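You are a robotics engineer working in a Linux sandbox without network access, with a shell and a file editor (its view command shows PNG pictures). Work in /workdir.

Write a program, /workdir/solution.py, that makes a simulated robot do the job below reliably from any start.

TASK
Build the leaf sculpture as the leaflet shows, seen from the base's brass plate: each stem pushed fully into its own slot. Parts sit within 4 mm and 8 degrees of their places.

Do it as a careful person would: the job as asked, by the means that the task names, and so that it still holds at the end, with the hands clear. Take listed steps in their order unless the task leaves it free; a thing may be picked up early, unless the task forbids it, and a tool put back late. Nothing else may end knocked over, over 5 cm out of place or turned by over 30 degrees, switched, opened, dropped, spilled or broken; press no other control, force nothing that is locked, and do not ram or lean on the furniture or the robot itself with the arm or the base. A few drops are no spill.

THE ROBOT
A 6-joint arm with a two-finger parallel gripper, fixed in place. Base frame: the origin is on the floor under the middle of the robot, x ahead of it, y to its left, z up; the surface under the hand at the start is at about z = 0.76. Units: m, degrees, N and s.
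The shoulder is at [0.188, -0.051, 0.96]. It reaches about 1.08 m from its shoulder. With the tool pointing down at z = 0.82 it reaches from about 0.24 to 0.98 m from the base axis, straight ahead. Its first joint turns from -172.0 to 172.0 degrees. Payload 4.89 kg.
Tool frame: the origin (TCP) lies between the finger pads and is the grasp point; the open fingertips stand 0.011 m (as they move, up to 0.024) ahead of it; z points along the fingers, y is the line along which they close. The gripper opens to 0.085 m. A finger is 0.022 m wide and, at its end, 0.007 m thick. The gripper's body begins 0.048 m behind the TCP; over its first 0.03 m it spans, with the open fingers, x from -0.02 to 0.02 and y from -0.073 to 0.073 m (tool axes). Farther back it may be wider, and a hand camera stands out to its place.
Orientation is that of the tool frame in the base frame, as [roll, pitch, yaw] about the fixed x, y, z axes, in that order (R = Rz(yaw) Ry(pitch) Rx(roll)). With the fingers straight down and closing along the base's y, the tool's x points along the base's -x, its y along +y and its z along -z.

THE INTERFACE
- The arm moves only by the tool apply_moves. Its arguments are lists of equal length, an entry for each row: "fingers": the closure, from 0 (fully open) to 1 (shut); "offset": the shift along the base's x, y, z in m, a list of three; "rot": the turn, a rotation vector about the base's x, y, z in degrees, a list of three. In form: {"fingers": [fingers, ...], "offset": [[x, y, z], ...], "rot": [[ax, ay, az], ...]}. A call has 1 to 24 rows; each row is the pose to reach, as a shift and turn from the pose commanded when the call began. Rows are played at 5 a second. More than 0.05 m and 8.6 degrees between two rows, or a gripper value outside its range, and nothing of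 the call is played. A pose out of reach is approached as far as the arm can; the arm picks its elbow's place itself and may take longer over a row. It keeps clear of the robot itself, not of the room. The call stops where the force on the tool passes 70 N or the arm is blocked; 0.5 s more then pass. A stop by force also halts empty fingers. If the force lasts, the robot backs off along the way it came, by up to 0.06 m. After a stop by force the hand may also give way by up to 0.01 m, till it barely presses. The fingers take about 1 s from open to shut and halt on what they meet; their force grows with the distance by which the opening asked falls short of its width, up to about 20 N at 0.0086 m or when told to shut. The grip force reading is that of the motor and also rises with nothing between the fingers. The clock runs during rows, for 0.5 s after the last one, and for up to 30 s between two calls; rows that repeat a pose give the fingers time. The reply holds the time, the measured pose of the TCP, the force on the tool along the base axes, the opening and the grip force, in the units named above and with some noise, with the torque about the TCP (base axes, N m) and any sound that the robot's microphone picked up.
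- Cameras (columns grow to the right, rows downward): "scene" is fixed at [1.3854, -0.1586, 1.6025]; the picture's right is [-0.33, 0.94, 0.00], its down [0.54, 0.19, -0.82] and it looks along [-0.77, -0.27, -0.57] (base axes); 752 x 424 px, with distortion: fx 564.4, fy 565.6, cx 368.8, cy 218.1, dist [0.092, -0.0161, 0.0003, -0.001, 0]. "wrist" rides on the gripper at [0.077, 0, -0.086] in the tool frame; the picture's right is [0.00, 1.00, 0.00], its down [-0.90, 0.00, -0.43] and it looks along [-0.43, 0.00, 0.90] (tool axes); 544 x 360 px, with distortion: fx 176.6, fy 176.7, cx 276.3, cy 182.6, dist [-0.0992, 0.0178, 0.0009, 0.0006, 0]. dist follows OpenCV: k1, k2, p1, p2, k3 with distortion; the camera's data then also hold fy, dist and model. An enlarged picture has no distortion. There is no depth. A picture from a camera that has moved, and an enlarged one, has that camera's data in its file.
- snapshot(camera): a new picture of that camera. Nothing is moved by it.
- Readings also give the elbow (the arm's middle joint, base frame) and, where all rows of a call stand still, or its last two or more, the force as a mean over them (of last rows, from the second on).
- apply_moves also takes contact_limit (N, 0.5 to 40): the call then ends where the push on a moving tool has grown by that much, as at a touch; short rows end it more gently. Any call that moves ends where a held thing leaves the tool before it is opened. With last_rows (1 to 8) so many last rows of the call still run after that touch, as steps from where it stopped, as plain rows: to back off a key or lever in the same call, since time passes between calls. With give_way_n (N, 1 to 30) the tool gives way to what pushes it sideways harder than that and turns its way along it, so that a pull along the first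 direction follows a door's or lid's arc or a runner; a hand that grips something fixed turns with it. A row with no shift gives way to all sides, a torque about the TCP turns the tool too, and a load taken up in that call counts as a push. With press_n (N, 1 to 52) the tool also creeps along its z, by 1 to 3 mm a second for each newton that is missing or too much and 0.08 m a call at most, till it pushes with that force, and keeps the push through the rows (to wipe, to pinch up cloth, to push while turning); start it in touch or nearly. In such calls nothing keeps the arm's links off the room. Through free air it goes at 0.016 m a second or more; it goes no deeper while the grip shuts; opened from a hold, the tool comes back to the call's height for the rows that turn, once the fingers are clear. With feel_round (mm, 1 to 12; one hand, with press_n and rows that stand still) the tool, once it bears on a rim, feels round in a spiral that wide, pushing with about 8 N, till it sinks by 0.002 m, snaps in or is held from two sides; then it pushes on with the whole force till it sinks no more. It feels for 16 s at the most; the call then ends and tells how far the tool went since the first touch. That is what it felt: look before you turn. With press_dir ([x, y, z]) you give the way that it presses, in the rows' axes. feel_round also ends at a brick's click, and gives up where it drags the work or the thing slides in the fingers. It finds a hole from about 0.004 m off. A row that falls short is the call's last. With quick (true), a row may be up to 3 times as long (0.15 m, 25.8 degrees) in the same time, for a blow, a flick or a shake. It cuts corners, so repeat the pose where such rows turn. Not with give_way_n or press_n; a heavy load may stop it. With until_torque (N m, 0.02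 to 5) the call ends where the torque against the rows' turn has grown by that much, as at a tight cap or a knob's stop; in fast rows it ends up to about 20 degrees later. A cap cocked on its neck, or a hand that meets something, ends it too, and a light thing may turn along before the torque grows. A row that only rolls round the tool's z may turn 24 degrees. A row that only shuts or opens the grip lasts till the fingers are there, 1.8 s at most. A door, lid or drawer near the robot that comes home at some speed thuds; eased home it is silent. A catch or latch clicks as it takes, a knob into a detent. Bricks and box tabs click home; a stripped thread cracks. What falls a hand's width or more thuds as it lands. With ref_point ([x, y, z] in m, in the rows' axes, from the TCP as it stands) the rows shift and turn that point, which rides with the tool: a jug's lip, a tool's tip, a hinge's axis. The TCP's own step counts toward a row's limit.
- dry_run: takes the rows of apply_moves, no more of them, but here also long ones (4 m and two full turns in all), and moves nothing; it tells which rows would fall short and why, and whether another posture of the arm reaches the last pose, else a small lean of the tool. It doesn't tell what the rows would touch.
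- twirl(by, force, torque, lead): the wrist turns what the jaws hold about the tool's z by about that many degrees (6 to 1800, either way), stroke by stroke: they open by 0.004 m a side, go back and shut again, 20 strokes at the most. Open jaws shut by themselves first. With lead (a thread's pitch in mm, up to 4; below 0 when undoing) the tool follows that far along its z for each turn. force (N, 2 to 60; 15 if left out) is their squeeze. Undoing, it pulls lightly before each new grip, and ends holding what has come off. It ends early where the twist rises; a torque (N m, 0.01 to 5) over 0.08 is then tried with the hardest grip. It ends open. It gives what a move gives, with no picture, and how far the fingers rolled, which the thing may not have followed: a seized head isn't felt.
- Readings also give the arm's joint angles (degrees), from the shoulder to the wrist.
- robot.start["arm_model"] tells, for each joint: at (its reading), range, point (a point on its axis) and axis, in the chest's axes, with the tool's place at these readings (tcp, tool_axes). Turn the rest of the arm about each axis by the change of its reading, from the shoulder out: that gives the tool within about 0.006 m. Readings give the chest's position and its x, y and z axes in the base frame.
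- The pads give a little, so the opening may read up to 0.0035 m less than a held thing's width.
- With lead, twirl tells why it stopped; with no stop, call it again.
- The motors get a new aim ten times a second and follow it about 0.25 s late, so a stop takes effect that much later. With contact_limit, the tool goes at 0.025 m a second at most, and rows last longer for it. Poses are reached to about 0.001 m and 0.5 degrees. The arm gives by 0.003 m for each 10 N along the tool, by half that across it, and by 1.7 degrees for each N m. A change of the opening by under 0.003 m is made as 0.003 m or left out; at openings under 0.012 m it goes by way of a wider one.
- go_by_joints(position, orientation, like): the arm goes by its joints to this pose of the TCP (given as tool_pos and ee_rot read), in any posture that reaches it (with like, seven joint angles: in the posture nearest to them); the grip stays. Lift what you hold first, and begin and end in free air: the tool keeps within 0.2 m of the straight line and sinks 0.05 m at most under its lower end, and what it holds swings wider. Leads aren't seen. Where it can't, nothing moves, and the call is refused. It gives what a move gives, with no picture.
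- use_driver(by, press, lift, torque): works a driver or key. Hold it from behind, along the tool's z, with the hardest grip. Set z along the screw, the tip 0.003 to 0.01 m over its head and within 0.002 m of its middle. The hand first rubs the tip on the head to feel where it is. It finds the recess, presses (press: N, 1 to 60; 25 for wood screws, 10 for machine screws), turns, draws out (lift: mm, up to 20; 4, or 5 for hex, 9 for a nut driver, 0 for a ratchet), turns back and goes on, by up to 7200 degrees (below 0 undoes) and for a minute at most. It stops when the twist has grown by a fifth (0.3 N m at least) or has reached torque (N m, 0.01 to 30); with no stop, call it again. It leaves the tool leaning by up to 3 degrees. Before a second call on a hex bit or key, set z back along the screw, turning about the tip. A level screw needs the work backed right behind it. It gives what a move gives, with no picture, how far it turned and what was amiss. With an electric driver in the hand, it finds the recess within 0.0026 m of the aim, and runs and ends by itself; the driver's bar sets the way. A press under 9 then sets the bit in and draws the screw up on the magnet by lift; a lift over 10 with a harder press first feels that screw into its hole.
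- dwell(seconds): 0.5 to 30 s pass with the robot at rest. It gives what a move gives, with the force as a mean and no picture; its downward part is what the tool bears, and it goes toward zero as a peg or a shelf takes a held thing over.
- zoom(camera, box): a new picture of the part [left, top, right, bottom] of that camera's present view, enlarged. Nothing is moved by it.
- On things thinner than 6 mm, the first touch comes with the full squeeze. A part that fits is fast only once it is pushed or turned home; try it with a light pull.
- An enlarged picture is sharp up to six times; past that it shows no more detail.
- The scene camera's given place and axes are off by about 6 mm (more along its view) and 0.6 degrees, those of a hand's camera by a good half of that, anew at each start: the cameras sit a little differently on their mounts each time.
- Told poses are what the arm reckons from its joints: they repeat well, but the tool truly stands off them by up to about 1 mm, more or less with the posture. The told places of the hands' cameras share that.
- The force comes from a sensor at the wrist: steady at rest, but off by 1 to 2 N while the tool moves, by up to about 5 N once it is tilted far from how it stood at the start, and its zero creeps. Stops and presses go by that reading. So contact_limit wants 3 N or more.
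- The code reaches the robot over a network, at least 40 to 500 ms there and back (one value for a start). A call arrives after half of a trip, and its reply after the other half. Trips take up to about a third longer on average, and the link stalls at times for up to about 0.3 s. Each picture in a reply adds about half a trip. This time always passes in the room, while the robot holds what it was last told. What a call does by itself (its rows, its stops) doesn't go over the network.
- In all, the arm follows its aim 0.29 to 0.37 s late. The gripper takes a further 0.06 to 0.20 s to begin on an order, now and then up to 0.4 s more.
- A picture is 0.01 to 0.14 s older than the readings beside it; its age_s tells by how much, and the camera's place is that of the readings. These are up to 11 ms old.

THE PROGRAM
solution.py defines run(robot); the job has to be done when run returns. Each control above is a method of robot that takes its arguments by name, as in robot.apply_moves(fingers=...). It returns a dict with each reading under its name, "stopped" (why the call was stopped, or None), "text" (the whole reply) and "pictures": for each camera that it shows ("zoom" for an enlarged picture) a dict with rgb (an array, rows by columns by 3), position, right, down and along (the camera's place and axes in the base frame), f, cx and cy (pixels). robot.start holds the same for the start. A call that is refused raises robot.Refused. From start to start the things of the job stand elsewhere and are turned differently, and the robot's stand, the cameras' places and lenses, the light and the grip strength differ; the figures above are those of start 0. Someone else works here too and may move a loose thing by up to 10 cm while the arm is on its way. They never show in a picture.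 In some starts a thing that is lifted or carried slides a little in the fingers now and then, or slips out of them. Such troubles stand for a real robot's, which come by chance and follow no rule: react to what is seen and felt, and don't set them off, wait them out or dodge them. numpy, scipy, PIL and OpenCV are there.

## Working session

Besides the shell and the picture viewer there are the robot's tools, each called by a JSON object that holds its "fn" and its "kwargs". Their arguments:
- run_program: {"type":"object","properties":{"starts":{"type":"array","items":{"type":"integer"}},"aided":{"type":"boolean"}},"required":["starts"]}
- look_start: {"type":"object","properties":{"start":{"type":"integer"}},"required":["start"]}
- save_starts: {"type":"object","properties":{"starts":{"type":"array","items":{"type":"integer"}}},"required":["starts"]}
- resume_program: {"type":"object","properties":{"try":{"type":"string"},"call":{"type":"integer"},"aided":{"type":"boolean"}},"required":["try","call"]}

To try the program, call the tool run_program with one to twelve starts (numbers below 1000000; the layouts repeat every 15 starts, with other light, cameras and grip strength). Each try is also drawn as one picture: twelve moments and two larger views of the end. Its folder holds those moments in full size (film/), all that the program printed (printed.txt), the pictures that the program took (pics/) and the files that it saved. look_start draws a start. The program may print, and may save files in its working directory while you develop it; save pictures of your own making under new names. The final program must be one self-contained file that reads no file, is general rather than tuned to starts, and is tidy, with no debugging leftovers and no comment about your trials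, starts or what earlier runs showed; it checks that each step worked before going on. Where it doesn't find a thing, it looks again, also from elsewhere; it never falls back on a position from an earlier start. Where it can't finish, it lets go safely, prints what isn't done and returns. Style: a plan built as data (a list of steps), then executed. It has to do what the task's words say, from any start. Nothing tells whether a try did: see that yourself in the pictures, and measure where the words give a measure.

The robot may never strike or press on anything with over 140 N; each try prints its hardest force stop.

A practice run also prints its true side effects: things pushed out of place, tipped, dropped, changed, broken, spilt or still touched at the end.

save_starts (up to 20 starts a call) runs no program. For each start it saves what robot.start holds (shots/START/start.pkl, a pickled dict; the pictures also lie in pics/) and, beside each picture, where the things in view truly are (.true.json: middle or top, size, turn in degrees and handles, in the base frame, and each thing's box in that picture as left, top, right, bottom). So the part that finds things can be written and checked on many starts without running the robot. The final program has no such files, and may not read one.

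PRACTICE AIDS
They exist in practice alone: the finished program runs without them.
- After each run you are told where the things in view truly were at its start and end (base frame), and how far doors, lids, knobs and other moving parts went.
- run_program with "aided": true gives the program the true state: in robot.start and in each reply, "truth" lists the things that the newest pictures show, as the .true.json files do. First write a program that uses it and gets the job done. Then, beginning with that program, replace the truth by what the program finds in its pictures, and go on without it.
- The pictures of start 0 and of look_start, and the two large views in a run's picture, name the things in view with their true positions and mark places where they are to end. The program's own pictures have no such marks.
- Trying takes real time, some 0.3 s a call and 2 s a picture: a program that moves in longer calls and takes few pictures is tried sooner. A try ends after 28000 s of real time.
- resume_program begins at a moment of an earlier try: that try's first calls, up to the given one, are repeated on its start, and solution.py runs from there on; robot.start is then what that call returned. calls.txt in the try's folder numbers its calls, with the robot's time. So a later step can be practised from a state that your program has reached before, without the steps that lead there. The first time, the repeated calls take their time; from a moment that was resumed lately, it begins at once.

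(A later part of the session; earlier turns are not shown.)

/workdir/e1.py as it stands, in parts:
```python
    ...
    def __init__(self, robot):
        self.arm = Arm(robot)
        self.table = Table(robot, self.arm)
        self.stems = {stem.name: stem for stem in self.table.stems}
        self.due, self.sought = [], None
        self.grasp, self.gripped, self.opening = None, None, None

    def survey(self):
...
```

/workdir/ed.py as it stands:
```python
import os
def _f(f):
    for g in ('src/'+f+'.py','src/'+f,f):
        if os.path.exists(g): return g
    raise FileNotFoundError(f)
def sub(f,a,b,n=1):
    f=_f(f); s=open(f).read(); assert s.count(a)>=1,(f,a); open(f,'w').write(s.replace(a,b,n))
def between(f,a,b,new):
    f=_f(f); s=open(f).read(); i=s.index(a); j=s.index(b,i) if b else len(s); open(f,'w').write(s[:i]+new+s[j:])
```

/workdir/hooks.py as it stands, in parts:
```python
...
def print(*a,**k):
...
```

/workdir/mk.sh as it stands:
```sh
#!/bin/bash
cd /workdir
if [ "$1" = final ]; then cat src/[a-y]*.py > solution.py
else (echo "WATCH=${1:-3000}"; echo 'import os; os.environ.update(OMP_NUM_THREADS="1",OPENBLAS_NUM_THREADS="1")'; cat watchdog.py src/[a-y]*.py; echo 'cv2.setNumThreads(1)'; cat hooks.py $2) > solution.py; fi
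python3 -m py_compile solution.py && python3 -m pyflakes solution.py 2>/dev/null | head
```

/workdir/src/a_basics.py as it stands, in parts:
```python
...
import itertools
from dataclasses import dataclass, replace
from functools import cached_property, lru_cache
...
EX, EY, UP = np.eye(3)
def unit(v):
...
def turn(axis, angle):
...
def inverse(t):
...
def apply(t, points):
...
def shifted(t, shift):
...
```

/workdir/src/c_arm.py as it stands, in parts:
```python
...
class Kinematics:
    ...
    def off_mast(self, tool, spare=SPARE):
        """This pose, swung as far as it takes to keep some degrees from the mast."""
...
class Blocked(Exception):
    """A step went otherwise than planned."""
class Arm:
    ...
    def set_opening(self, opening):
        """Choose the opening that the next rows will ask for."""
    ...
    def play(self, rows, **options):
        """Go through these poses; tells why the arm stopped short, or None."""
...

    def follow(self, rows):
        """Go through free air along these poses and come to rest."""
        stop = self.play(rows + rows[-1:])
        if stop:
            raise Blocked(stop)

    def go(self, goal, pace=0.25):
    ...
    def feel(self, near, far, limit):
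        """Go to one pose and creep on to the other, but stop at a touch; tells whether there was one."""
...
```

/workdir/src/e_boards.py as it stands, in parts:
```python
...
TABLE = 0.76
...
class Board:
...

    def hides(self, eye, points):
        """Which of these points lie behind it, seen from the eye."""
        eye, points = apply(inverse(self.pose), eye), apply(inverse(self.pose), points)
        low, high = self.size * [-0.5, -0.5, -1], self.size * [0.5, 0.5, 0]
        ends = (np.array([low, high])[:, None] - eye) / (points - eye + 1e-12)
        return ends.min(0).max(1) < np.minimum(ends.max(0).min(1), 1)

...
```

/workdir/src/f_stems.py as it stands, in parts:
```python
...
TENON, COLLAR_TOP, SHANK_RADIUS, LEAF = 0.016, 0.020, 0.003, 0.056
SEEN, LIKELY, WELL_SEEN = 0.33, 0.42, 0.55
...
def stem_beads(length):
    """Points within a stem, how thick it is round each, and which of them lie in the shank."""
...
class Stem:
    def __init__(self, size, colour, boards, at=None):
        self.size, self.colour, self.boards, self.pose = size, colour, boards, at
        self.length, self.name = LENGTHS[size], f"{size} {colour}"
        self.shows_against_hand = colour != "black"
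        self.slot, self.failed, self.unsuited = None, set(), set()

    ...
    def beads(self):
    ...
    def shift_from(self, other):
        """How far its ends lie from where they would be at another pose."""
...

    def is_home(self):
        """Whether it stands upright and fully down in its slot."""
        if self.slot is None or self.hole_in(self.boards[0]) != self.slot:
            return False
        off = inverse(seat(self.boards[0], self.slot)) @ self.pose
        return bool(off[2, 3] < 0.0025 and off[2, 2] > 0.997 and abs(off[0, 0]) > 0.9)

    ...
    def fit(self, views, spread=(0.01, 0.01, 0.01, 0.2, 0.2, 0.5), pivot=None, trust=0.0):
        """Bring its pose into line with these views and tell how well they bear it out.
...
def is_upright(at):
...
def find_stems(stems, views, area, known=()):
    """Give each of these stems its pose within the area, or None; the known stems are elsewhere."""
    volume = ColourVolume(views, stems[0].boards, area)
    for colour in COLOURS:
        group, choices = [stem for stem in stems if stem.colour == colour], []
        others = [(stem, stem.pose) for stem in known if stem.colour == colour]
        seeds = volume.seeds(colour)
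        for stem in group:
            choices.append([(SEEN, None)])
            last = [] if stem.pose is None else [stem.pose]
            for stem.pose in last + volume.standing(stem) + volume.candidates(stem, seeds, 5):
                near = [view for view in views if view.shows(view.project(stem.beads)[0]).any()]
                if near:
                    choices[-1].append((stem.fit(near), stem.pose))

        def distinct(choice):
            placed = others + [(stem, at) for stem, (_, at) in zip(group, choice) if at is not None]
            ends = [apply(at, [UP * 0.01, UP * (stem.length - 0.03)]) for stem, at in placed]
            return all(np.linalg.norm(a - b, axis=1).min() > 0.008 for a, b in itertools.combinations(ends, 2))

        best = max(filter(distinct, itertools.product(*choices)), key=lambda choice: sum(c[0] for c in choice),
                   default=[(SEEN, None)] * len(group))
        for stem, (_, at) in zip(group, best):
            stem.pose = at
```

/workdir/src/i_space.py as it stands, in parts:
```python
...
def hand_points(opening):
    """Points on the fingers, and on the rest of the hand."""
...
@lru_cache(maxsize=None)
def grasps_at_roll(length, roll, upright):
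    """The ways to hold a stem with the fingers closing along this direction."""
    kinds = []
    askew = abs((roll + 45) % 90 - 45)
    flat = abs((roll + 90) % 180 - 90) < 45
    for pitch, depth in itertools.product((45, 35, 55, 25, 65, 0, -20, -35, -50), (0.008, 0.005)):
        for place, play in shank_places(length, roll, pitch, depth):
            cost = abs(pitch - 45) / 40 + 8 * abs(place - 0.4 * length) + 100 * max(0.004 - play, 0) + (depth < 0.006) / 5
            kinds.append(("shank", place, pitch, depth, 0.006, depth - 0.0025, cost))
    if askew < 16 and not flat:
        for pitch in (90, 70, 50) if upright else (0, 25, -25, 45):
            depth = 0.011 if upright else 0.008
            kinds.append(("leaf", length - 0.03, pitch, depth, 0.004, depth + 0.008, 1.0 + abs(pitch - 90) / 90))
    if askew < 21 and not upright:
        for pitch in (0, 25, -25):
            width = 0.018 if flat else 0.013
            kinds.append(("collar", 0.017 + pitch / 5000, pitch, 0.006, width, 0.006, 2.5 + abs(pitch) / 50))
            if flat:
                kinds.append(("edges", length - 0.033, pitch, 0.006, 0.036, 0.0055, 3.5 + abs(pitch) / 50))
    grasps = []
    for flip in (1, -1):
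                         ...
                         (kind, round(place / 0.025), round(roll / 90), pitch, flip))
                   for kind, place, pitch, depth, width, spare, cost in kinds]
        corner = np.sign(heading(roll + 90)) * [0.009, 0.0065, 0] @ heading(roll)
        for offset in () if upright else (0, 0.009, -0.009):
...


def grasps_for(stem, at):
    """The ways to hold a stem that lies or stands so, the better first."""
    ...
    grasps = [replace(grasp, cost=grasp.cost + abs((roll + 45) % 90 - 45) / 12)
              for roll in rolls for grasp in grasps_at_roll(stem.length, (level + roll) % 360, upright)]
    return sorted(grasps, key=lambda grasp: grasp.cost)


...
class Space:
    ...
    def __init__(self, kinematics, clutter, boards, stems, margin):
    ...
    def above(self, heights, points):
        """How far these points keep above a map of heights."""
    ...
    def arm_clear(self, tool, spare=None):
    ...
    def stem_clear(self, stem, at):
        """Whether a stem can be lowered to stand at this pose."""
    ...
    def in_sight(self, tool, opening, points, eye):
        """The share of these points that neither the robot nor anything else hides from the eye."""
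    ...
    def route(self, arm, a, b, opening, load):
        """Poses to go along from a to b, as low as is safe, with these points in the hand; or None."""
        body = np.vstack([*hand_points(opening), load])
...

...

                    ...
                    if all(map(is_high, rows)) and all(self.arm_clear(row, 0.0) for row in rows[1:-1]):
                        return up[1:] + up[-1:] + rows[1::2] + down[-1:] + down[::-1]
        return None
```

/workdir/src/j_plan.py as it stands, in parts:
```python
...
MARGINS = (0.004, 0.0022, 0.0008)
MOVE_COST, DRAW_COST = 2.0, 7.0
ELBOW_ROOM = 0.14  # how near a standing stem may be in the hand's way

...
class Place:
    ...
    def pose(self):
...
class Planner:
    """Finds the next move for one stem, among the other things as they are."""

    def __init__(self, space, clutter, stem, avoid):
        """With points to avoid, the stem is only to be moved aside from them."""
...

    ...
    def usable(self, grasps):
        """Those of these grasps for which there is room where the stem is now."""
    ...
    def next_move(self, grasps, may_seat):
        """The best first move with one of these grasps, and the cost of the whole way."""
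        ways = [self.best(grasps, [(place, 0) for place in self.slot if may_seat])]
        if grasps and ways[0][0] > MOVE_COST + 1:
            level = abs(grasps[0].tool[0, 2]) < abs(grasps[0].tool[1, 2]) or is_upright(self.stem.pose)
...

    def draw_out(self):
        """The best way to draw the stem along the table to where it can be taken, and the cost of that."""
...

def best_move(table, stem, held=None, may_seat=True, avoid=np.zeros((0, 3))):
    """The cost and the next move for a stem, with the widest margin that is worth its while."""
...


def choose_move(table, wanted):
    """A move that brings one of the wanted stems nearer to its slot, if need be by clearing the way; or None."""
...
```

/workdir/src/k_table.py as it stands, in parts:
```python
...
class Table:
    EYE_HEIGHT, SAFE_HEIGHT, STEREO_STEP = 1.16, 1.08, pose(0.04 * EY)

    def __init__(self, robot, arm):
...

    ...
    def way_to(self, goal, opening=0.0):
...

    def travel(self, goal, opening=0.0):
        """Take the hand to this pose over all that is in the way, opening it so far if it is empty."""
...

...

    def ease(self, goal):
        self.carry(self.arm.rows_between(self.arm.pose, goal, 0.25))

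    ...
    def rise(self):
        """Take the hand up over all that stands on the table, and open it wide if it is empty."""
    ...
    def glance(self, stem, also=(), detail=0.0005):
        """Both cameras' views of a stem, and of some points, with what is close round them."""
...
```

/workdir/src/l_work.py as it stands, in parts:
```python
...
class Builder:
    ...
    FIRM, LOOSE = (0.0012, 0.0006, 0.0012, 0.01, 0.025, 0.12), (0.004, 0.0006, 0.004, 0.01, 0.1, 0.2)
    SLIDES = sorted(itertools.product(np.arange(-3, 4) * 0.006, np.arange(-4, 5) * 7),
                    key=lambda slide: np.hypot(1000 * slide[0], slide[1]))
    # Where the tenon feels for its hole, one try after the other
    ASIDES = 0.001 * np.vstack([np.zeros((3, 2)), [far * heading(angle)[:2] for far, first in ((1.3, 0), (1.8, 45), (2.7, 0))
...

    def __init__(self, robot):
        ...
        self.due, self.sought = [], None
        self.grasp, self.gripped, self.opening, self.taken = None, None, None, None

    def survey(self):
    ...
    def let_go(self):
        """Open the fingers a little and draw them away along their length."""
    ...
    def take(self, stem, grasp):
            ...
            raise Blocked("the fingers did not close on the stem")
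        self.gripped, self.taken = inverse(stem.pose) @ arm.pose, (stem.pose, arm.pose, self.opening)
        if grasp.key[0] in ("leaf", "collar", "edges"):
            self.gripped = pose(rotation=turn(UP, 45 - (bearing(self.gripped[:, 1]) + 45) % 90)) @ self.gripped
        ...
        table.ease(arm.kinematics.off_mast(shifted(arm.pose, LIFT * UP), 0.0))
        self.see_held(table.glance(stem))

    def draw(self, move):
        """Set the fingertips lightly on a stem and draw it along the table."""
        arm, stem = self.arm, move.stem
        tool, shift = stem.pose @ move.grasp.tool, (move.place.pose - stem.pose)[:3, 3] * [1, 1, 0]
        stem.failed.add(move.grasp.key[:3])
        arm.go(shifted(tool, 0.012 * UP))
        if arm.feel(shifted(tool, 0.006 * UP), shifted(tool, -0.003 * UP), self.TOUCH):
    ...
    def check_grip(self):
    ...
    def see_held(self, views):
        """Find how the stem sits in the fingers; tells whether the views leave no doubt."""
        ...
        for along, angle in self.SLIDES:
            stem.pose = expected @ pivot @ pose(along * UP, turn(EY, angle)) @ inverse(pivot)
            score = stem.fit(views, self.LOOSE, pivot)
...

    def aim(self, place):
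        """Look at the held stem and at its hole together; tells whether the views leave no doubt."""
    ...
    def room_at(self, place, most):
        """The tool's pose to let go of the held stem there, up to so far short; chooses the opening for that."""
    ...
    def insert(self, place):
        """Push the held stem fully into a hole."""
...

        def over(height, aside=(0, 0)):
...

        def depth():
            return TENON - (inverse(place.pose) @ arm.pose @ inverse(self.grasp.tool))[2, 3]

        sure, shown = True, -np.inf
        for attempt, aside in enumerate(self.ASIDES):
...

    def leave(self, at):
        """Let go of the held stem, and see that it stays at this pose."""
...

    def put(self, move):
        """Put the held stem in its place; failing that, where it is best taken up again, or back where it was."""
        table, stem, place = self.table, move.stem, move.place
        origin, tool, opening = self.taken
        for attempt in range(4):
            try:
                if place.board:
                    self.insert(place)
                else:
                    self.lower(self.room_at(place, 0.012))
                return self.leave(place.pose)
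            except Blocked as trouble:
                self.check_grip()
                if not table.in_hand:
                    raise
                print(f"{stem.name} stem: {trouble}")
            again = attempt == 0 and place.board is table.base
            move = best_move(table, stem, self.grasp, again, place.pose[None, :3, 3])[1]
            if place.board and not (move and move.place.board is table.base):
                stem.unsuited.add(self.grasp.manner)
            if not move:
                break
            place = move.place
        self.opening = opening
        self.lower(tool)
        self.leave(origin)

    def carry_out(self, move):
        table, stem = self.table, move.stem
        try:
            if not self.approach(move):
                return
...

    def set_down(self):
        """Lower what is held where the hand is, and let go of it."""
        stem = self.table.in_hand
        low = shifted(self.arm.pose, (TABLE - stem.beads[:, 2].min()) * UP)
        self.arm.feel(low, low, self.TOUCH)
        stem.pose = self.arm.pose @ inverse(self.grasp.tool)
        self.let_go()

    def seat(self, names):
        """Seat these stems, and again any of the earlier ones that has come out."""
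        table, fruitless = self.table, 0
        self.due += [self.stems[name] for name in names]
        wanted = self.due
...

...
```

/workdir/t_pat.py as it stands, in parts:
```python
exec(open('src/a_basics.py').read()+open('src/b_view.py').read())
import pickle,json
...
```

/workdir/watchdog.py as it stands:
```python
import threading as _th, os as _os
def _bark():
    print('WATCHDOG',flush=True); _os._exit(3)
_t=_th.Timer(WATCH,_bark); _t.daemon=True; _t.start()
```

```bash
cd /workdir; export OMP_NUM_THREADS=1 OPENBLAS_NUM_THREADS=1; cat > e2.py <<'EOF'
from ed import *
# lever limit
sub('f_stems.py','''        self.shows_against_hand = colour != "black"
''','''        self.shows_against_hand, self.heavy = colour != "black", colour == "gold"
''')
sub('i_space.py','''def grasps_at_roll(length, roll, upright):
    """The ways to hold a stem with the fingers closing along this direction."""
''','''def grasps_at_roll(length, roll, upright, heavy):
    """The ways to hold a stem with the fingers closing along this direction.

    A pinch on shank or collar has to be near the point of balance, or the stem turns in it.
    """
    balance, lever = 0.55 * length - 0.003, 0.034 if heavy else 0.06
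''')
sub('i_space.py','''            cost = abs(pitch - 45) / 40 + 8 * abs(place - 0.4 * length) + 100 * max(0.004 - play, 0) + (depth < 0.006) / 5
            kinds.append(("shank", place, pitch, depth, 0.006, depth - 0.0025, cost))
''','''            cost = abs(pitch - 45) / 40 + 100 * max(0.004 - play, 0) + (depth < 0.006) / 5
            cost += abs(place - balance + (0.01 if heavy else 0.02)) / (3 * lever)
            kinds.append(("shank", place, pitch, depth, 0.006, depth - 0.0025, cost))
''')
sub('i_space.py','''                   for kind, place, pitch, depth, width, spare, cost in kinds]''','''                   for kind, place, pitch, depth, width, spare, cost in kinds
                   if abs(place - balance) < lever or kind == "leaf"]''')
sub('i_space.py','''              for roll in rolls for grasp in grasps_at_roll(stem.length, (level + roll) % 360, upright)]''','''              for roll in rolls for grasp in grasps_at_roll(stem.length, (level + roll) % 360, upright, stem.heavy)]''')
# guarded descent
sub('i_space.py','''        """Poses to go along from a to b, as low as is safe, with these points in the hand; or None."""''','''        """The poses up from a and across, and those down to b, with these points in the hand; or None."""''')
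sub('i_space.py','''return up[1:] + up[-1:] + rows[1::2] + down[-1:] + down[::-1]''','''return up[1:] + up[-1:] + rows[1::2] + down[-1:], down[-2::-1]''')
sub('c_arm.py','''    def follow(self, rows):
        """Go through free air along these poses and come to rest."""
        stop = self.play(rows + rows[-1:])
''','''    def follow(self, rows, **options):
        """Go through free air along these poses and come to rest."""
        stop = self.play(rows + rows[-1:], **options)
''')
between('k_table.py','''    def travel(self, goal''','''    def ease(self, goal''','''    def drive(self, route):
        """Go along a route; on the way down, slowly and only till a touch."""
        self.carry(route[0])
        self.carry(route[1], contact_limit=self.BUMP)

    def travel(self, goal, opening=0.0):
        """Take the hand to this pose over all that is in the way, opening it so far if it is empty."""
        route = self.way_to(goal, opening)
        if not route:
            self.rise()
            route = self.way_to(goal, opening)
        if not route:
            raise Blocked("there is no way for the hand")
        if not self.in_hand:
            self.arm.set_opening(opening)
        self.drive(route)

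    def hover(self, middles, eye=None):
        """Take the held stem, leaning as it does, to just over one of these places, best in sight of the eye."""
        arm, space, load, trials = self.arm, self.space(MARGINS[0]), self.load(), []
        opening = round(max(arm.opening, 0), 3)
        body = np.vstack([*hand_points(opening), load])
        for (rank, middle), yaw in itertools.product(enumerate(middles), range(-150, 151, 30)):
            tool = pose(middle, turn(UP, yaw) @ arm.pose[:3, :3]) @ pose(-load.mean(0))
            tool = shifted(tool, (0.03 - space.above(space.wide, apply(tool, body))) * UP)
            if space.arm_clear(tool):
                worth = -rank / 50 if eye is None else (space.in_sight(tool, opening, apply(tool, load[::3]), eye)
                                                        + abs(tool[:3, 1] @ unit(eye - middle)) / 4)
                trials.append((abs(yaw) / 900 + tool[2, 3] / 2 - worth, tool))
        for _, tool in sorted(trials, key=lambda trial: trial[0])[:5]:
            route = self.way_to(tool)
            if route:
                return self.drive(route)

    def show(self):
        """Hold the stem where the scene camera sees it well."""
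        self.hover(np.linspace(self.base.pose[:3, 3], self.block.pose[:3, 3], 4), self.eyes.scene.first["position"])

    def carry(self, rows, **options):
        """As Arm.follow, with the pose of a held stem kept up to date."""
        before = self.arm.pose
        try:
            self.arm.follow(rows, **options)
        finally:
            if self.in_hand:
                self.in_hand.pose = self.arm.pose @ inverse(before) @ self.in_hand.pose

''')
sub('k_table.py','''    EYE_HEIGHT, SAFE_HEIGHT, STEREO_STEP = 1.16, 1.08, pose(0.04 * EY)
''','''    EYE_HEIGHT, SAFE_HEIGHT, STEREO_STEP, BUMP = 1.16, 1.08, pose(0.04 * EY), 8.0
''')
# planner order
between('j_plan.py','''def best_move(''','''def choose_move(''','''def best_move(table, stem, held=None, may_seat=True, avoid=NOWHERE):
    """The cost and the next move for a stem, with the widest margin that is worth its while."""
    best, planners = (np.inf, None), []
    for level, margin in enumerate(MARGINS):
        if best[0] > 1.5 * level + 0.5:
            planners.append(Planner(table.space(margin, stem), table.clutter, stem, avoid))
            grasps = [held] if held else planners[-1].usable(grasps_for(stem, stem.pose))
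            cost, move = planners[-1].next_move(grasps, may_seat)
            best = min(best, (cost + 1.5 * level, move), key=lambda way: way[0])
    if not held and not is_upright(stem.pose) and not (best[1] and best[1].margin > MARGINS[-1]):
        drawn = (planner.draw_out() for planner in planners[:2 if best[1] else 3])
        best = next((way for way in drawn if way[1]), best)
    return best


''')
sub('j_plan.py','''        ways = [self.best(grasps, [(place, 0) for place in self.slot if may_seat])]
''','''        may_seat = may_seat and self.space.stem_clear(self.stem, self.slot[0].pose)
        ways = [self.best(grasps, [(place, 0) for place in self.slot if may_seat])]
''')
sub('j_plan.py','''ELBOW_ROOM =''','''NOWHERE = np.zeros((0, 3))
ELBOW_ROOM =''')
sub('j_plan.py','''def __init__(self, space, clutter, stem, avoid):''','''def __init__(self, space, clutter, stem, avoid=NOWHERE):''')
# plausibility
sub('e_boards.py','''    def hides(self, eye, points):''','''    def holds(self, points, depth):
        """Which of these points lie deeper than this within it."""
        local = apply(inverse(self.pose), points)
        return np.all(abs(local[:, :2]) < self.size[:2] / 2 - depth, axis=1) & (local[:, 2] < -depth)

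    def hides(self, eye, points):''')
sub('f_stems.py','''    def is_home(self):''','''    def is_sunk(self):
        """Whether its pose is one that can't be, with more than the tenon in a board."""
        above_tenon = self.beads[stem_beads(self.length)[0][:, 2] > TENON]
        return any(board.holds(above_tenon, 0.004).any() for board in self.boards)

    def is_home(self):''')
sub('f_stems.py','''                if near:
                    choices[-1].append((stem.fit(near), stem.pose))
''','''                score = stem.fit(near) if near else 0
                if score > SEEN and not stem.is_sunk():
                    choices[-1].append((score, stem.pose))
''')
# executor
sub('l_work.py','''    SLIDES = sorted(itertools.product(np.arange(-3, 4) * 0.006, np.arange(-4, 5) * 7),
                    key=lambda slide: np.hypot(1000 * slide[0], slide[1]))
''','''    SLIDES = sorted(((along, angle) for along in range(-18, 19, 6) for angle in range(-98, 99, 7)
                     if abs(angle) < 30 or not along), key=lambda slide: np.hypot(*slide))
''')
sub('l_work.py','pose(along * UP, turn(EY, angle))','pose(along / 1000 * UP, turn(EY, angle))')
sub('l_work.py','''        self.grasp, self.gripped, self.opening, self.taken = None, None, None, None
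''','''        self.grasp, self.gripped, self.opening = None, None, None
''')
sub('l_work.py','''        self.gripped, self.taken = inverse(stem.pose) @ arm.pose, (stem.pose, arm.pose, self.opening)
''','''        origin, tool, self.gripped = stem.pose, arm.pose, inverse(stem.pose) @ arm.pose
''')
sub('l_work.py','''        self.see_held(table.glance(stem))

    def draw''','''        self.see_held(table.glance(stem))
        if not is_upright(origin) and stem.pose[:3, 2] @ origin[:3, 2] < np.cos(np.radians(10)):
            self.lower(tool)
            stem.pose = origin
            self.let_go()
            raise Blocked("it turns in the fingers")

    def draw''')
between('l_work.py','''        sure, shown = True, -np.inf''','''    def leave(self, at):''','''        sure, shown, misses = True, -np.inf, 0
        for attempt in range(len(self.ASIDES)):
            if misses == 2 and shown < 0 or not sure and attempt > shown + 3:
                table.show()
                if self.see_held(table.glance(stem)):
                    self.gripped = self.grasp.tool
                shown = attempt
            if attempt in (0, shown):
                self.room_at(place, 0.002)
                table.travel(over(0.025))
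                sure = self.aim(place)
                if not sure and shown < 0:
                    continue
            self.room_at(place, 0.002)
            table.ease(over(0.006))
            sure, aside = self.aim(place), self.ASIDES[misses]
            self.room_at(place, 0.002)
            table.ease(over(0.004, aside))
            touched = arm.feel(over(0.003, aside), over(-0.003, aside), self.RIM_PUSH)
            self.check_grip()
            if not touched or depth(self.grasp.tool) > 0.001:
                arm.feel(over(0.003 - TENON, aside), over(-0.006 - TENON, aside), self.HOME_PUSH)
                sure = self.aim(place)
                if stem.shift_from(place.pose) < 0.008 and depth(self.grasp.tool) > TENON - 0.0025:
                    return
            misses += 1
            if depth(self.grasp.tool) < -0.0015:  # it met the top early, so it has slid down in the fingers
                self.gripped, misses = shifted(self.gripped, -depth(self.gripped) * UP), min(misses, 1)
            stem.pose = arm.pose @ inverse(self.grasp.tool)
            table.ease(shifted(arm.pose, (max(depth(self.grasp.tool), 0) + 0.008) * UP))
        raise Blocked("it would not go into its hole")

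    def lower(self, tool):
        """Lower the held stem till it rests, at the most to just under this pose of the tool."""
        self.arm.feel(shifted(tool, 0.004 * UP), shifted(tool, -0.002 * UP), self.TOUCH)
        self.check_grip()
        self.arm.go(shifted(self.arm.pose, 0.0007 * UP))

''')
sub('l_work.py','''        def depth():
            return TENON - (inverse(place.pose) @ arm.pose @ inverse(self.grasp.tool))[2, 3]
''','''        def depth(held):
            return TENON - (inverse(place.pose) @ arm.pose @ inverse(held))[2, 3]
''')
between('l_work.py','''    def put(self, move):''','''    def carry_out(self''','''    def put(self, move):
        """Put the held stem in its place; failing that, where it is best taken up again."""
        arm, table, stem = self.arm, self.table, move.stem
        for attempt in range(3):
            place = move.place
            try:
                if place.board:
                    self.insert(place)
                else:
                    tool = self.room_at(place, 0.012)
                    table.travel(shifted(tool, 0.025 * UP))
                    self.lower(tool)
                return self.leave(place.pose)
            except Blocked as trouble:
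                self.check_grip()
                if not table.in_hand:
                    raise
                print(f"{stem.name} stem: {trouble}")
            table.ease(arm.kinematics.off_mast(shifted(arm.pose, 0.02 * UP), 0.0))
            if not self.see_held(table.glance(stem)):
                table.show()
                self.see_held(table.glance(stem))
            again = attempt == 0 and place.board is table.base
            move = best_move(table, stem, self.grasp, again, place.pose[None, :3, 3])[1]
            if place.board and not (move and move.place.board is table.base):
                stem.unsuited.add(self.grasp.manner)
            if not move:
                break
        raise Blocked("held so, it has no good place")

''')
between('l_work.py','''    def set_down(self):''','''    def seat(self''','''    def set_down(self):
        """Lower the held stem as it is onto a free part of the table, and let go of it."""
        arm, table, stem = self.arm, self.table, self.table.in_hand
        spots = Planner(table.space(MARGINS[0]), table.clutter, stem).spots((0,))
        with suppress(Blocked):
            table.hover([apply(spot.pose, stem.length / 2 * UP) for spot in spots[:12]])
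        low = shifted(arm.pose, (TABLE - 0.005 - stem.beads[:, 2].min()) * UP)
        arm.feel(low, low, self.TOUCH)
        stem.pose = arm.pose @ inverse(self.grasp.tool)
        self.let_go()

''')
sub('a_basics.py','from dataclasses','from contextlib import suppress\nfrom dataclasses')
EOF
python e2.py; grep -n "in_sight" -A3 src/i_space.py | head; cat t_plan2.py
```

```text
233:    def in_sight(self, tool, opening, points, eye):
234-        """The share of these points that neither the robot nor anything else hides from the eye."""
235-        rays = (points[:, None] + np.geomspace(0.004, 0.9, 60)[:, None] * unit(eye - points)[:, None]).reshape(-1, 3)
236-        places = self.kinematics.chain(self.kinematics.solve(tool))[0]
exec(open('t_plan.py').read().split("if __name__")[0])
def table_of(i):
    K,c,B,st=world(i); t=Table.__new__(Table); t.arm=Arm.__new__(Arm); t.arm.kinematics=K; t.clutter=c; t.boards=t.base,t.block=B; t.in_hand=None
    t.stems=[Stem(s.size,s.colour,B,s.pose) for s in st]
    for s in t.stems: s.slot=SLOTS.index(s.name)
    return t
if __name__=='__main__':
  for i in map(int,sys.argv[1:]):
    t=table_of(i); t0=time.time(); out=[]; here=t.arm.kinematics.nearby(pose([.4,-.5,1.08],axes(-UP,EY))); n=0
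    def go(goal,o,load=np.zeros((0,3))):
        global here
        for k,m in enumerate(MARGINS):
            r=t.space(m).route(t.arm,here,goal,o,load)
            if r: break
        if r: assert all(is_near(p,q,.05,8.6) for p,q in zip([here]+r,r)),'step'
        here=goal
        if not r: out.append('**NOROUTE**')
        elif k: out.append('r%d'%k)
    for _,names in PLAN[1:4]:
        w=[s for s in t.stems if s.name in names]
        for it in range(12):
            w=[s for s in w if not s.is_home()]
            if not w: break
            mv=choose_move(t,w)
            if mv is None:
                out.append(f'**STUCK {[s.name for s in w]}**')
                for s in w: s.pose=seat(t.base,s.slot)
                break
            s=mv.stem; w.sort(key=lambda x:x is not s); g=mv.grasp.key; n+=1
            kind='lay' if mv.place.board is None else 'SLOT' if mv.place.board is t.base else 'hole'
            out.append(f"{s.size[0]}{s.colour[:2]}:{kind}:{g[0][:2]}{g[3]}{'f' if g[4]<0 else ''}m{MARGINS.index(mv.margin)}")
            o=mv.grasp.opening(mv.margin); T=s.pose@mv.grasp.tool; go(T@pose(-STAND_OFF*UP),o); t.in_hand=s; here=shifted(T,LIFT*UP)
            T=mv.place.pose@mv.grasp.tool; go(shifted(T,(.041 if mv.place.board else .028)*UP),mv.grasp.width,apply(inverse(mv.grasp.tool),stem_beads(s.length)[0])); t.in_hand=None; here=T@pose(-STAND_OFF*UP)
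            s.pose=mv.place.pose
        out.append('|')
    print(i,n,' '.join(out),'%.0fs'%(time.time()-t0),flush=True)
```

```bash
cd /workdir; export OMP_NUM_THREADS=1 OPENBLAS_NUM_THREADS=1; sed -i 's/0.55 \* length - 0.003/0.55 * length - 0.004/' src/i_space.py; sed -i 's/        if r: assert all(is_near(p,q,.05,8.6) for p,q in zip(\[here\]+r,r))/        r=r and r[0]+r[1]\n        if r: assert all(is_near(p,q,.05,8.6) for p,q in zip([here]+r,r))/' t_plan2.py; (timeout 560 python t_plan2.py 0 1 2 3 4 5 6 7 > v/p1.txt 2>&1 &); timeout 560 python t_plan2.py 8 9 10 11 12 13 14 > v/p2.txt 2>&1; sleep 15; cat v/p1.txt v/p2.txt
```

```text
0 15 sgr:SLOT:sh45fm1 sbl:lay:fl0m0 sbl:SLOT:sh45m0 tbl:lay:sh0m0 sgo:lay:sh-35m0 sgo:SLOT:sh45m0 | mgo:lay:sh0m0 mgo:SLOT:sh45m0 mgr:SLOT:sh45m0 mbl:SLOT:sh45m0 | tgr:hole:sh25m1 tgr:SLOT:le90m0 tbl:SLOT:le45m0 tgo:lay:fl0fm0 tgo:SLOT:le45m0 | 53s
1 15 sgo:SLOT:sh45m1 sgr:lay:sh-35m0 sgr:SLOT:sh45m0 sbl:lay:fl0m0 sbl:SLOT:sh45m0 | mgo:lay:sh-20m0 mgo:SLOT:sh45m0 mgr:SLOT:sh35fm1 mbl:lay:sh0m0 mbl:SLOT:sh45m0 | tgo:SLOT:sh25m1 tgr:lay:sh-20m0 tgr:SLOT:sh45m0 tbl:lay:fl0m0 tbl:SLOT:sh45m0 | 35s
2 21 sgo:lay:co0m0 sgo:SLOT:sh45m0 sbl:lay:fl0fm0 sbl:SLOT:sh45m0 mbl:lay:sh0m0 sgr:lay:sh-35m0 sgr:SLOT:sh45m0 | mgr:lay:fl0m0 mgr:SLOT:sh45m0 mbl:lay:pr0m0 mbl:lay:pr0m0 mbl:lay:pr0m0 mbl:lay:pr0m0 mbl:lay:pr0m0 mbl:lay:pr0m0 mbl:lay:pr0m0 mbl:lay:pr0m0 mbl:lay:pr0m0 mbl:lay:pr0m0 | tgr:SLOT:sh45m0 tbl:SLOT:sh45fm0 | 174s
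3 14 sgo:SLOT:le90m0 sgr:lay:co-25m0 sgr:SLOT:sh45m0 sbl:lay:fl0m0 sbl:SLOT:sh45m0 | mgo:SLOT:sh45m0 mgr:lay:sh0m0 mgr:SLOT:sh45fm0 mbl:SLOT:sh55m0 | tbl:SLOT:sh35fm0 tgr:lay:sh0m2 tgr:SLOT:sh25fm0 tgo:lay:fl0m0 tgo:SLOT:sh45fm0 | 44s
4 22 sbl:lay:sh-35m0 sbl:SLOT:sh45m0 sgr:lay:sh-35m0 sgr:SLOT:sh45fm0 sgo:lay:ed-25m0 sgo:SLOT:sh45m0 | mgo:SLOT:sh45m0 mgr:lay:sh-20m0 mgr:SLOT:sh45m0 mbl:lay:pr15m1 mbl:lay:pr0m0 mbl:lay:pr0m0 mbl:lay:pr0m0 mbl:lay:pr0m0 mbl:lay:pr0m0 mbl:lay:pr0m0 mbl:lay:pr0m0 mbl:lay:pr0m0 | tgo:SLOT:sh35fm0 tgr:SLOT:sh45fm0 tbl:lay:sh0m0 tbl:SLOT:sh45m0 | 89s
5 15 sgo:SLOT:le45m0 sgr:lay:fl0m0 sgr:SLOT:sh45m0 sbl:lay:pr15m0 sbl:lay:co-25m0 sbl:SLOT:sh45m0 | mgo:SLOT:sh25fm0 mgr:lay:sh0m0 mgr:SLOT:sh45m0 mbl:SLOT:sh45m0 | tgo:lay:sh0m0 tgo:SLOT:sh45m0 tbl:SLOT:le90m0 tgr:lay:fl0fm0 tgr:SLOT:sh45m0 | 50s
6 16 sgo:lay:sh-35m0 sgo:SLOT:sh45m0 sbl:SLOT:sh45m2 sgr:lay:fl0m0 sgr:SLOT:sh45m0 | mgo:SLOT:sh35fm0 mgr:lay:sh-20m0 mgr:SLOT:sh45m0 mbl:lay:sh0m0 mbl:SLOT:sh45m0 | tgr:lay:sh0m0 tgr:SLOT:sh45m0 tbl:lay:fl0m0 tbl:SLOT:sh45m0 tgo:lay:fl0m0 tgo:SLOT:sh45m0 | 45s
7 15 sbl:lay:co-25m0 sbl:SLOT:sh45m0 sgo:lay:co0m1 sgo:SLOT:sh45fm1 sgr:lay:fl0m0 sgr:SLOT:sh45m0 | mgo:SLOT:sh35m1 mbl:SLOT:sh45m0 tgr:lay:sh-20m0 mgr:lay:pr0m0 mgr:SLOT:sh45m0 | tgr:SLOT:sh45m0 tbl:SLOT:sh45m0 tgo:lay:fl0fm0 tgo:SLOT:sh45m0 | 48s
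8 23 sbl:SLOT:sh45m0 sgr:lay:co0m0 sgr:SLOT:sh45fm0 mgr:lay:sh0m0 sgo:lay:sh-35m0 sgo:SLOT:sh45m0 | mgo:SLOT:sh25m0 mgr:SLOT:sh45m0 mbl:lay:pr30m0 mbl:lay:pr30m0 mbl:lay:pr-15m0 mbl:lay:pr-15m0 mbl:lay:pr-15m0 mbl:lay:pr-15m0 mbl:lay:pr-15m0 mbl:lay:pr-15m0 mbl:lay:pr-15m0 mbl:lay:pr-15m0 | tgo:SLOT:sh55m0 tbl:SLOT:sh45m0 tgr:lay:pr15m0 tgr:lay:fl0m0 tgr:SLOT:sh45fm0 | 99s
9 22 sbl:SLOT:le45m0 sgr:lay:fl0m0 sgr:SLOT:sh45m0 sgo:lay:fl0m0 sgo:SLOT:sh45m0 | mgr:SLOT:sh35m0 mbl:SLOT:le70m0 mgo:lay:sh25m2 mgo:lay:pr0m0 mgo:lay:pr0m0 mgo:lay:pr0m0 mgo:lay:pr0m0 mgo:lay:pr0m0 mgo:lay:pr0m0 mgo:lay:pr0m0 mgo:lay:pr0m0 mgo:lay:pr0m0 | tgo:lay:sh-20m1 tgo:SLOT:sh45fm0 tgr:lay:sh-20m0 tgr:SLOT:sh45m0 tbl:SLOT:sh25fm0 | 99s
10 16 sbl:lay:co-25m1 sbl:SLOT:sh45m0 mbl:lay:sh-20m0 sgr:lay:co0m1 sgr:SLOT:sh45m0 sgo:lay:pr0m0 sgo:lay:pr0m0 sgo:hole:sh45m1 sgo:SLOT:le70m0 | mgo:SLOT:sh35m0 mgr:SLOT:sh45m0 mbl:SLOT:sh45m0 | tgo:SLOT:sh45m0 tgr:SLOT:sh45m0 tbl:hole:sh25m0 tbl:SLOT:sh55m0 | 57s
11 17 sbl:lay:sh-35m0 sbl:SLOT:sh45m0 mbl:lay:sh25m0 sgo:lay:fl0m0 sgo:SLOT:sh45m0 sgr:lay:fl0m0 sgr:SLOT:sh45fm0 | mgo:SLOT:sh25m0 mbl:hole:sh45m0 mbl:SLOT:le90m0 tbl:lay:sh45m0 mgr:SLOT:sh35m0 | tgo:SLOT:sh55m0 tbl:SLOT:sh55m0 tgr:lay:pr0m0 tgr:lay:sh0m0 tgr:SLOT:sh45fm0 | 72s
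12 15 sgr:lay:co-25m0 sgr:SLOT:sh45m0 sbl:lay:fl0m0 sbl:SLOT:sh45m0 sgo:lay:fl0m0 sgo:SLOT:sh45m0 | mgr:SLOT:sh25m0 mbl:SLOT:sh0fm0 mgo:lay:fl0m0 mgo:SLOT:sh55m0 | tbl:SLOT:sh25fm0 tgr:lay:fl0m0 tgr:SLOT:sh45m0 tgo:lay:fl0m0 tgo:SLOT:sh45fm0 | 59s
13 17 sgo:lay:sh-35m0 sgo:SLOT:sh45m0 sbl:SLOT:sh45m0 sgr:lay:fl0m0 sgr:SLOT:sh45m0 | mgr:lay:co25m0 mgr:SLOT:sh45m0 mbl:lay:sh25m0 mbl:SLOT:sh55m1 mgo:lay:pr0m0 mgo:lay:fl0m0 mgo:SLOT:sh45m0 | tgo:lay:sh0m0 tgo:SLOT:le45m0 tgr:lay:sh-20m0 tgr:SLOT:sh45m0 tbl:SLOT:sh45m0 | 66s
```

```bash
cd /workdir; export OMP_NUM_THREADS=1 OPENBLAS_NUM_THREADS=1; cat > e2.py <<'EOF'
from ed import *
between('j_plan.py','''def best_move(''','''def choose_move(''','''def best_move(table, stem, held=None, may_seat=True, avoid=NOWHERE):
    """The cost and the next move for a stem, with the widest margin that is worth its while."""
    best, cramped = (np.inf, None), []
    for level, margin in enumerate(MARGINS):
        if best[0] > 1.5 * level + 0.5:
            planner = Planner(table.space(margin, stem), table.clutter, stem, avoid)
            grasps = [held] if held else planner.usable(grasps_for(stem, stem.pose))
            cost, move = planner.next_move(grasps, may_seat)
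            best = min(best, (cost + 1.5 * level, move), key=lambda way: way[0])
            cramped += [] if grasps else [planner]
    if len(cramped) > 1 and not is_upright(stem.pose):
        best = next((way for way in map(Planner.draw_out, cramped) if way[1]), best)
    return best


''')
EOF
python e2.py; (timeout 560 python t_plan2.py 2 4 14 10 > v/p1.txt 2>&1 &); timeout 560 python t_plan2.py 8 9 45 49 50 56 > v/p2.txt 2>&1; sleep 5; cat v/p1.txt v/p2.txt
```

```text
2 15 sgo:lay:co0m0 sgo:SLOT:sh45m0 sbl:lay:fl0fm0 sbl:SLOT:sh45m0 mbl:lay:sh0m0 sgr:lay:sh-35m0 sgr:SLOT:sh45m0 | mbl:SLOT:sh45m2 mgo:lay:sh0m2 mgo:hole:sh45m0 mgo:SLOT:sh45m0 mgr:lay:fl0m0 mgr:SLOT:sh45m0 | tgr:SLOT:sh45m0 tbl:SLOT:sh45fm0 | 62s
4 16 sbl:lay:sh-35m0 sbl:SLOT:sh45m0 sgr:lay:sh-35m0 sgr:SLOT:sh45fm0 sgo:lay:ed-25m0 sgo:SLOT:sh45m0 | mgo:SLOT:sh45m0 mgr:lay:sh-20m0 mgr:SLOT:sh45m0 mbl:lay:fl0m2 mbl:hole:sh45m0 mbl:SLOT:le70m0 | tgo:SLOT:sh35fm0 tgr:SLOT:sh45fm0 tbl:lay:sh0m0 tbl:SLOT:sh45m0 | 56s
14 15 sgr:lay:sh-35m0 sgr:SLOT:sh45m0 sbl:lay:fl0m0 sbl:SLOT:sh55m0 tgr:lay:sh35m0 sgo:SLOT:sh55m0 | mgo:SLOT:sh45m0 mgr:SLOT:le25m0 mbl:lay:sh0m2 mbl:SLOT:sh45m2 | tgr:SLOT:sh35m0 tbl:lay:sh0m0 tbl:SLOT:sh45fm0 tgo:lay:fl0m0 tgo:SLOT:sh45fm0 | 55s
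10 16 sbl:lay:co-25m1 sbl:SLOT:sh45m0 mbl:lay:sh-20m0 sgr:lay:co0m1 sgr:SLOT:sh45m0 sgo:lay:pr0m0 sgo:lay:co0m2 sgo:hole:sh45m0 sgo:SLOT:le70m0 | mgo:SLOT:sh35m0 mgr:SLOT:sh45m0 mbl:SLOT:sh45m0 | tgo:SLOT:sh45m0 tgr:SLOT:sh45m0 tbl:hole:sh25m0 tbl:SLOT:sh55m0 | 56s
8 14 sbl:SLOT:sh45m0 sgr:lay:co0m0 sgr:SLOT:sh45fm0 mgr:lay:sh0m0 sgo:lay:sh-35m0 sgo:SLOT:sh45m0 | mgo:SLOT:sh25m0 mgr:SLOT:sh45m0 mbl:lay:sh-35m2 mbl:hole:sh45m0 mbl:SLOT:le90m0 | tgo:SLOT:sh55m0 tgr:SLOT:sh35m2 r1 tbl:SLOT:sh45m0 | 47s
9 14 sbl:SLOT:le45m0 sgr:lay:fl0m0 sgr:SLOT:sh45m0 sgo:lay:fl0m0 sgo:SLOT:sh45m0 | mgr:SLOT:sh35m0 mbl:SLOT:le70m0 mgo:lay:sh25m2 mgo:SLOT:sh45m2 | tgo:lay:sh-20m1 tgo:SLOT:sh45fm0 tgr:lay:sh-20m0 tgr:SLOT:sh45m0 tbl:SLOT:sh25fm0 | 49s
45 17 sgr:SLOT:sh55m2 sbl:hole:sh45m2 sbl:SLOT:le70m0 tbl:lay:sh0m0 sgo:lay:sh-35m0 sgo:SLOT:sh55m0 | mgo:lay:sh0m1 mgo:SLOT:sh55m1 mgr:hole:sh45m0 mgr:SLOT:sh55fm0 mbl:hole:sh45m0 mbl:SLOT:sh45m0 | tbl:SLOT:le0fm0 tgr:lay:sh0m2 tgr:SLOT:sh45m2 tgo:lay:fl0fm1 tgo:SLOT:le45m0 | 87s
49 17 sgr:lay:co0m0 sgr:SLOT:sh45fm0 sbl:lay:sh-35m0 sbl:SLOT:sh45fm0 sgo:lay:ed-25m0 sgo:SLOT:sh45m0 | mgo:SLOT:sh45m0 mgr:lay:sh-20m0 mgr:SLOT:sh45m0 mbl:lay:fl0m2 mbl:hole:sh45m0 mbl:SLOT:le70m0 | tgo:lay:sh35m0 tgo:SLOT:sh55m0 tgr:SLOT:sh45fm0 tbl:lay:sh0m0 tbl:SLOT:sh45m0 | 52s
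50 16 sgo:SLOT:le45m0 sgr:lay:fl0fm0 sgr:SLOT:sh45m0 sbl:lay:pr15m0 sbl:lay:co0m0 sbl:SLOT:sh45m0 | mgo:lay:sh35m0 mgo:SLOT:sh55m0 mbl:SLOT:sh65m0 mgr:lay:fl0fm0 mgr:SLOT:sh45m0 | tgo:lay:sh0m0 tgo:SLOT:sh45m0 tbl:SLOT:le90m0 tgr:lay:fl0fm0 tgr:SLOT:sh45m0 | 33s
56 16 sbl:lay:sh-35m0 sbl:SLOT:sh45m0 mbl:hole:sh25m0 sgo:lay:fl0m0 sgo:SLOT:sh45m0 sgr:lay:fl0m0 sgr:SLOT:sh55m0 | mgo:SLOT:sh35m2 mbl:SLOT:le90m0 tbl:lay:sh45m0 mgr:SLOT:sh35m0 | tgo:SLOT:sh55m0 tbl:hole:sh45m0 tbl:SLOT:sh45m0 tgr:lay:sh0m2 tgr:SLOT:sh45m2 | 47s
```

```bash
cd /workdir; ./mk.sh 5000; python -c "import ast;ast.parse(open('solution.py').read())"; python -m pyflakes solution.py 2>&1 | head
```

```text
python3.13: No module named pyflakes
```

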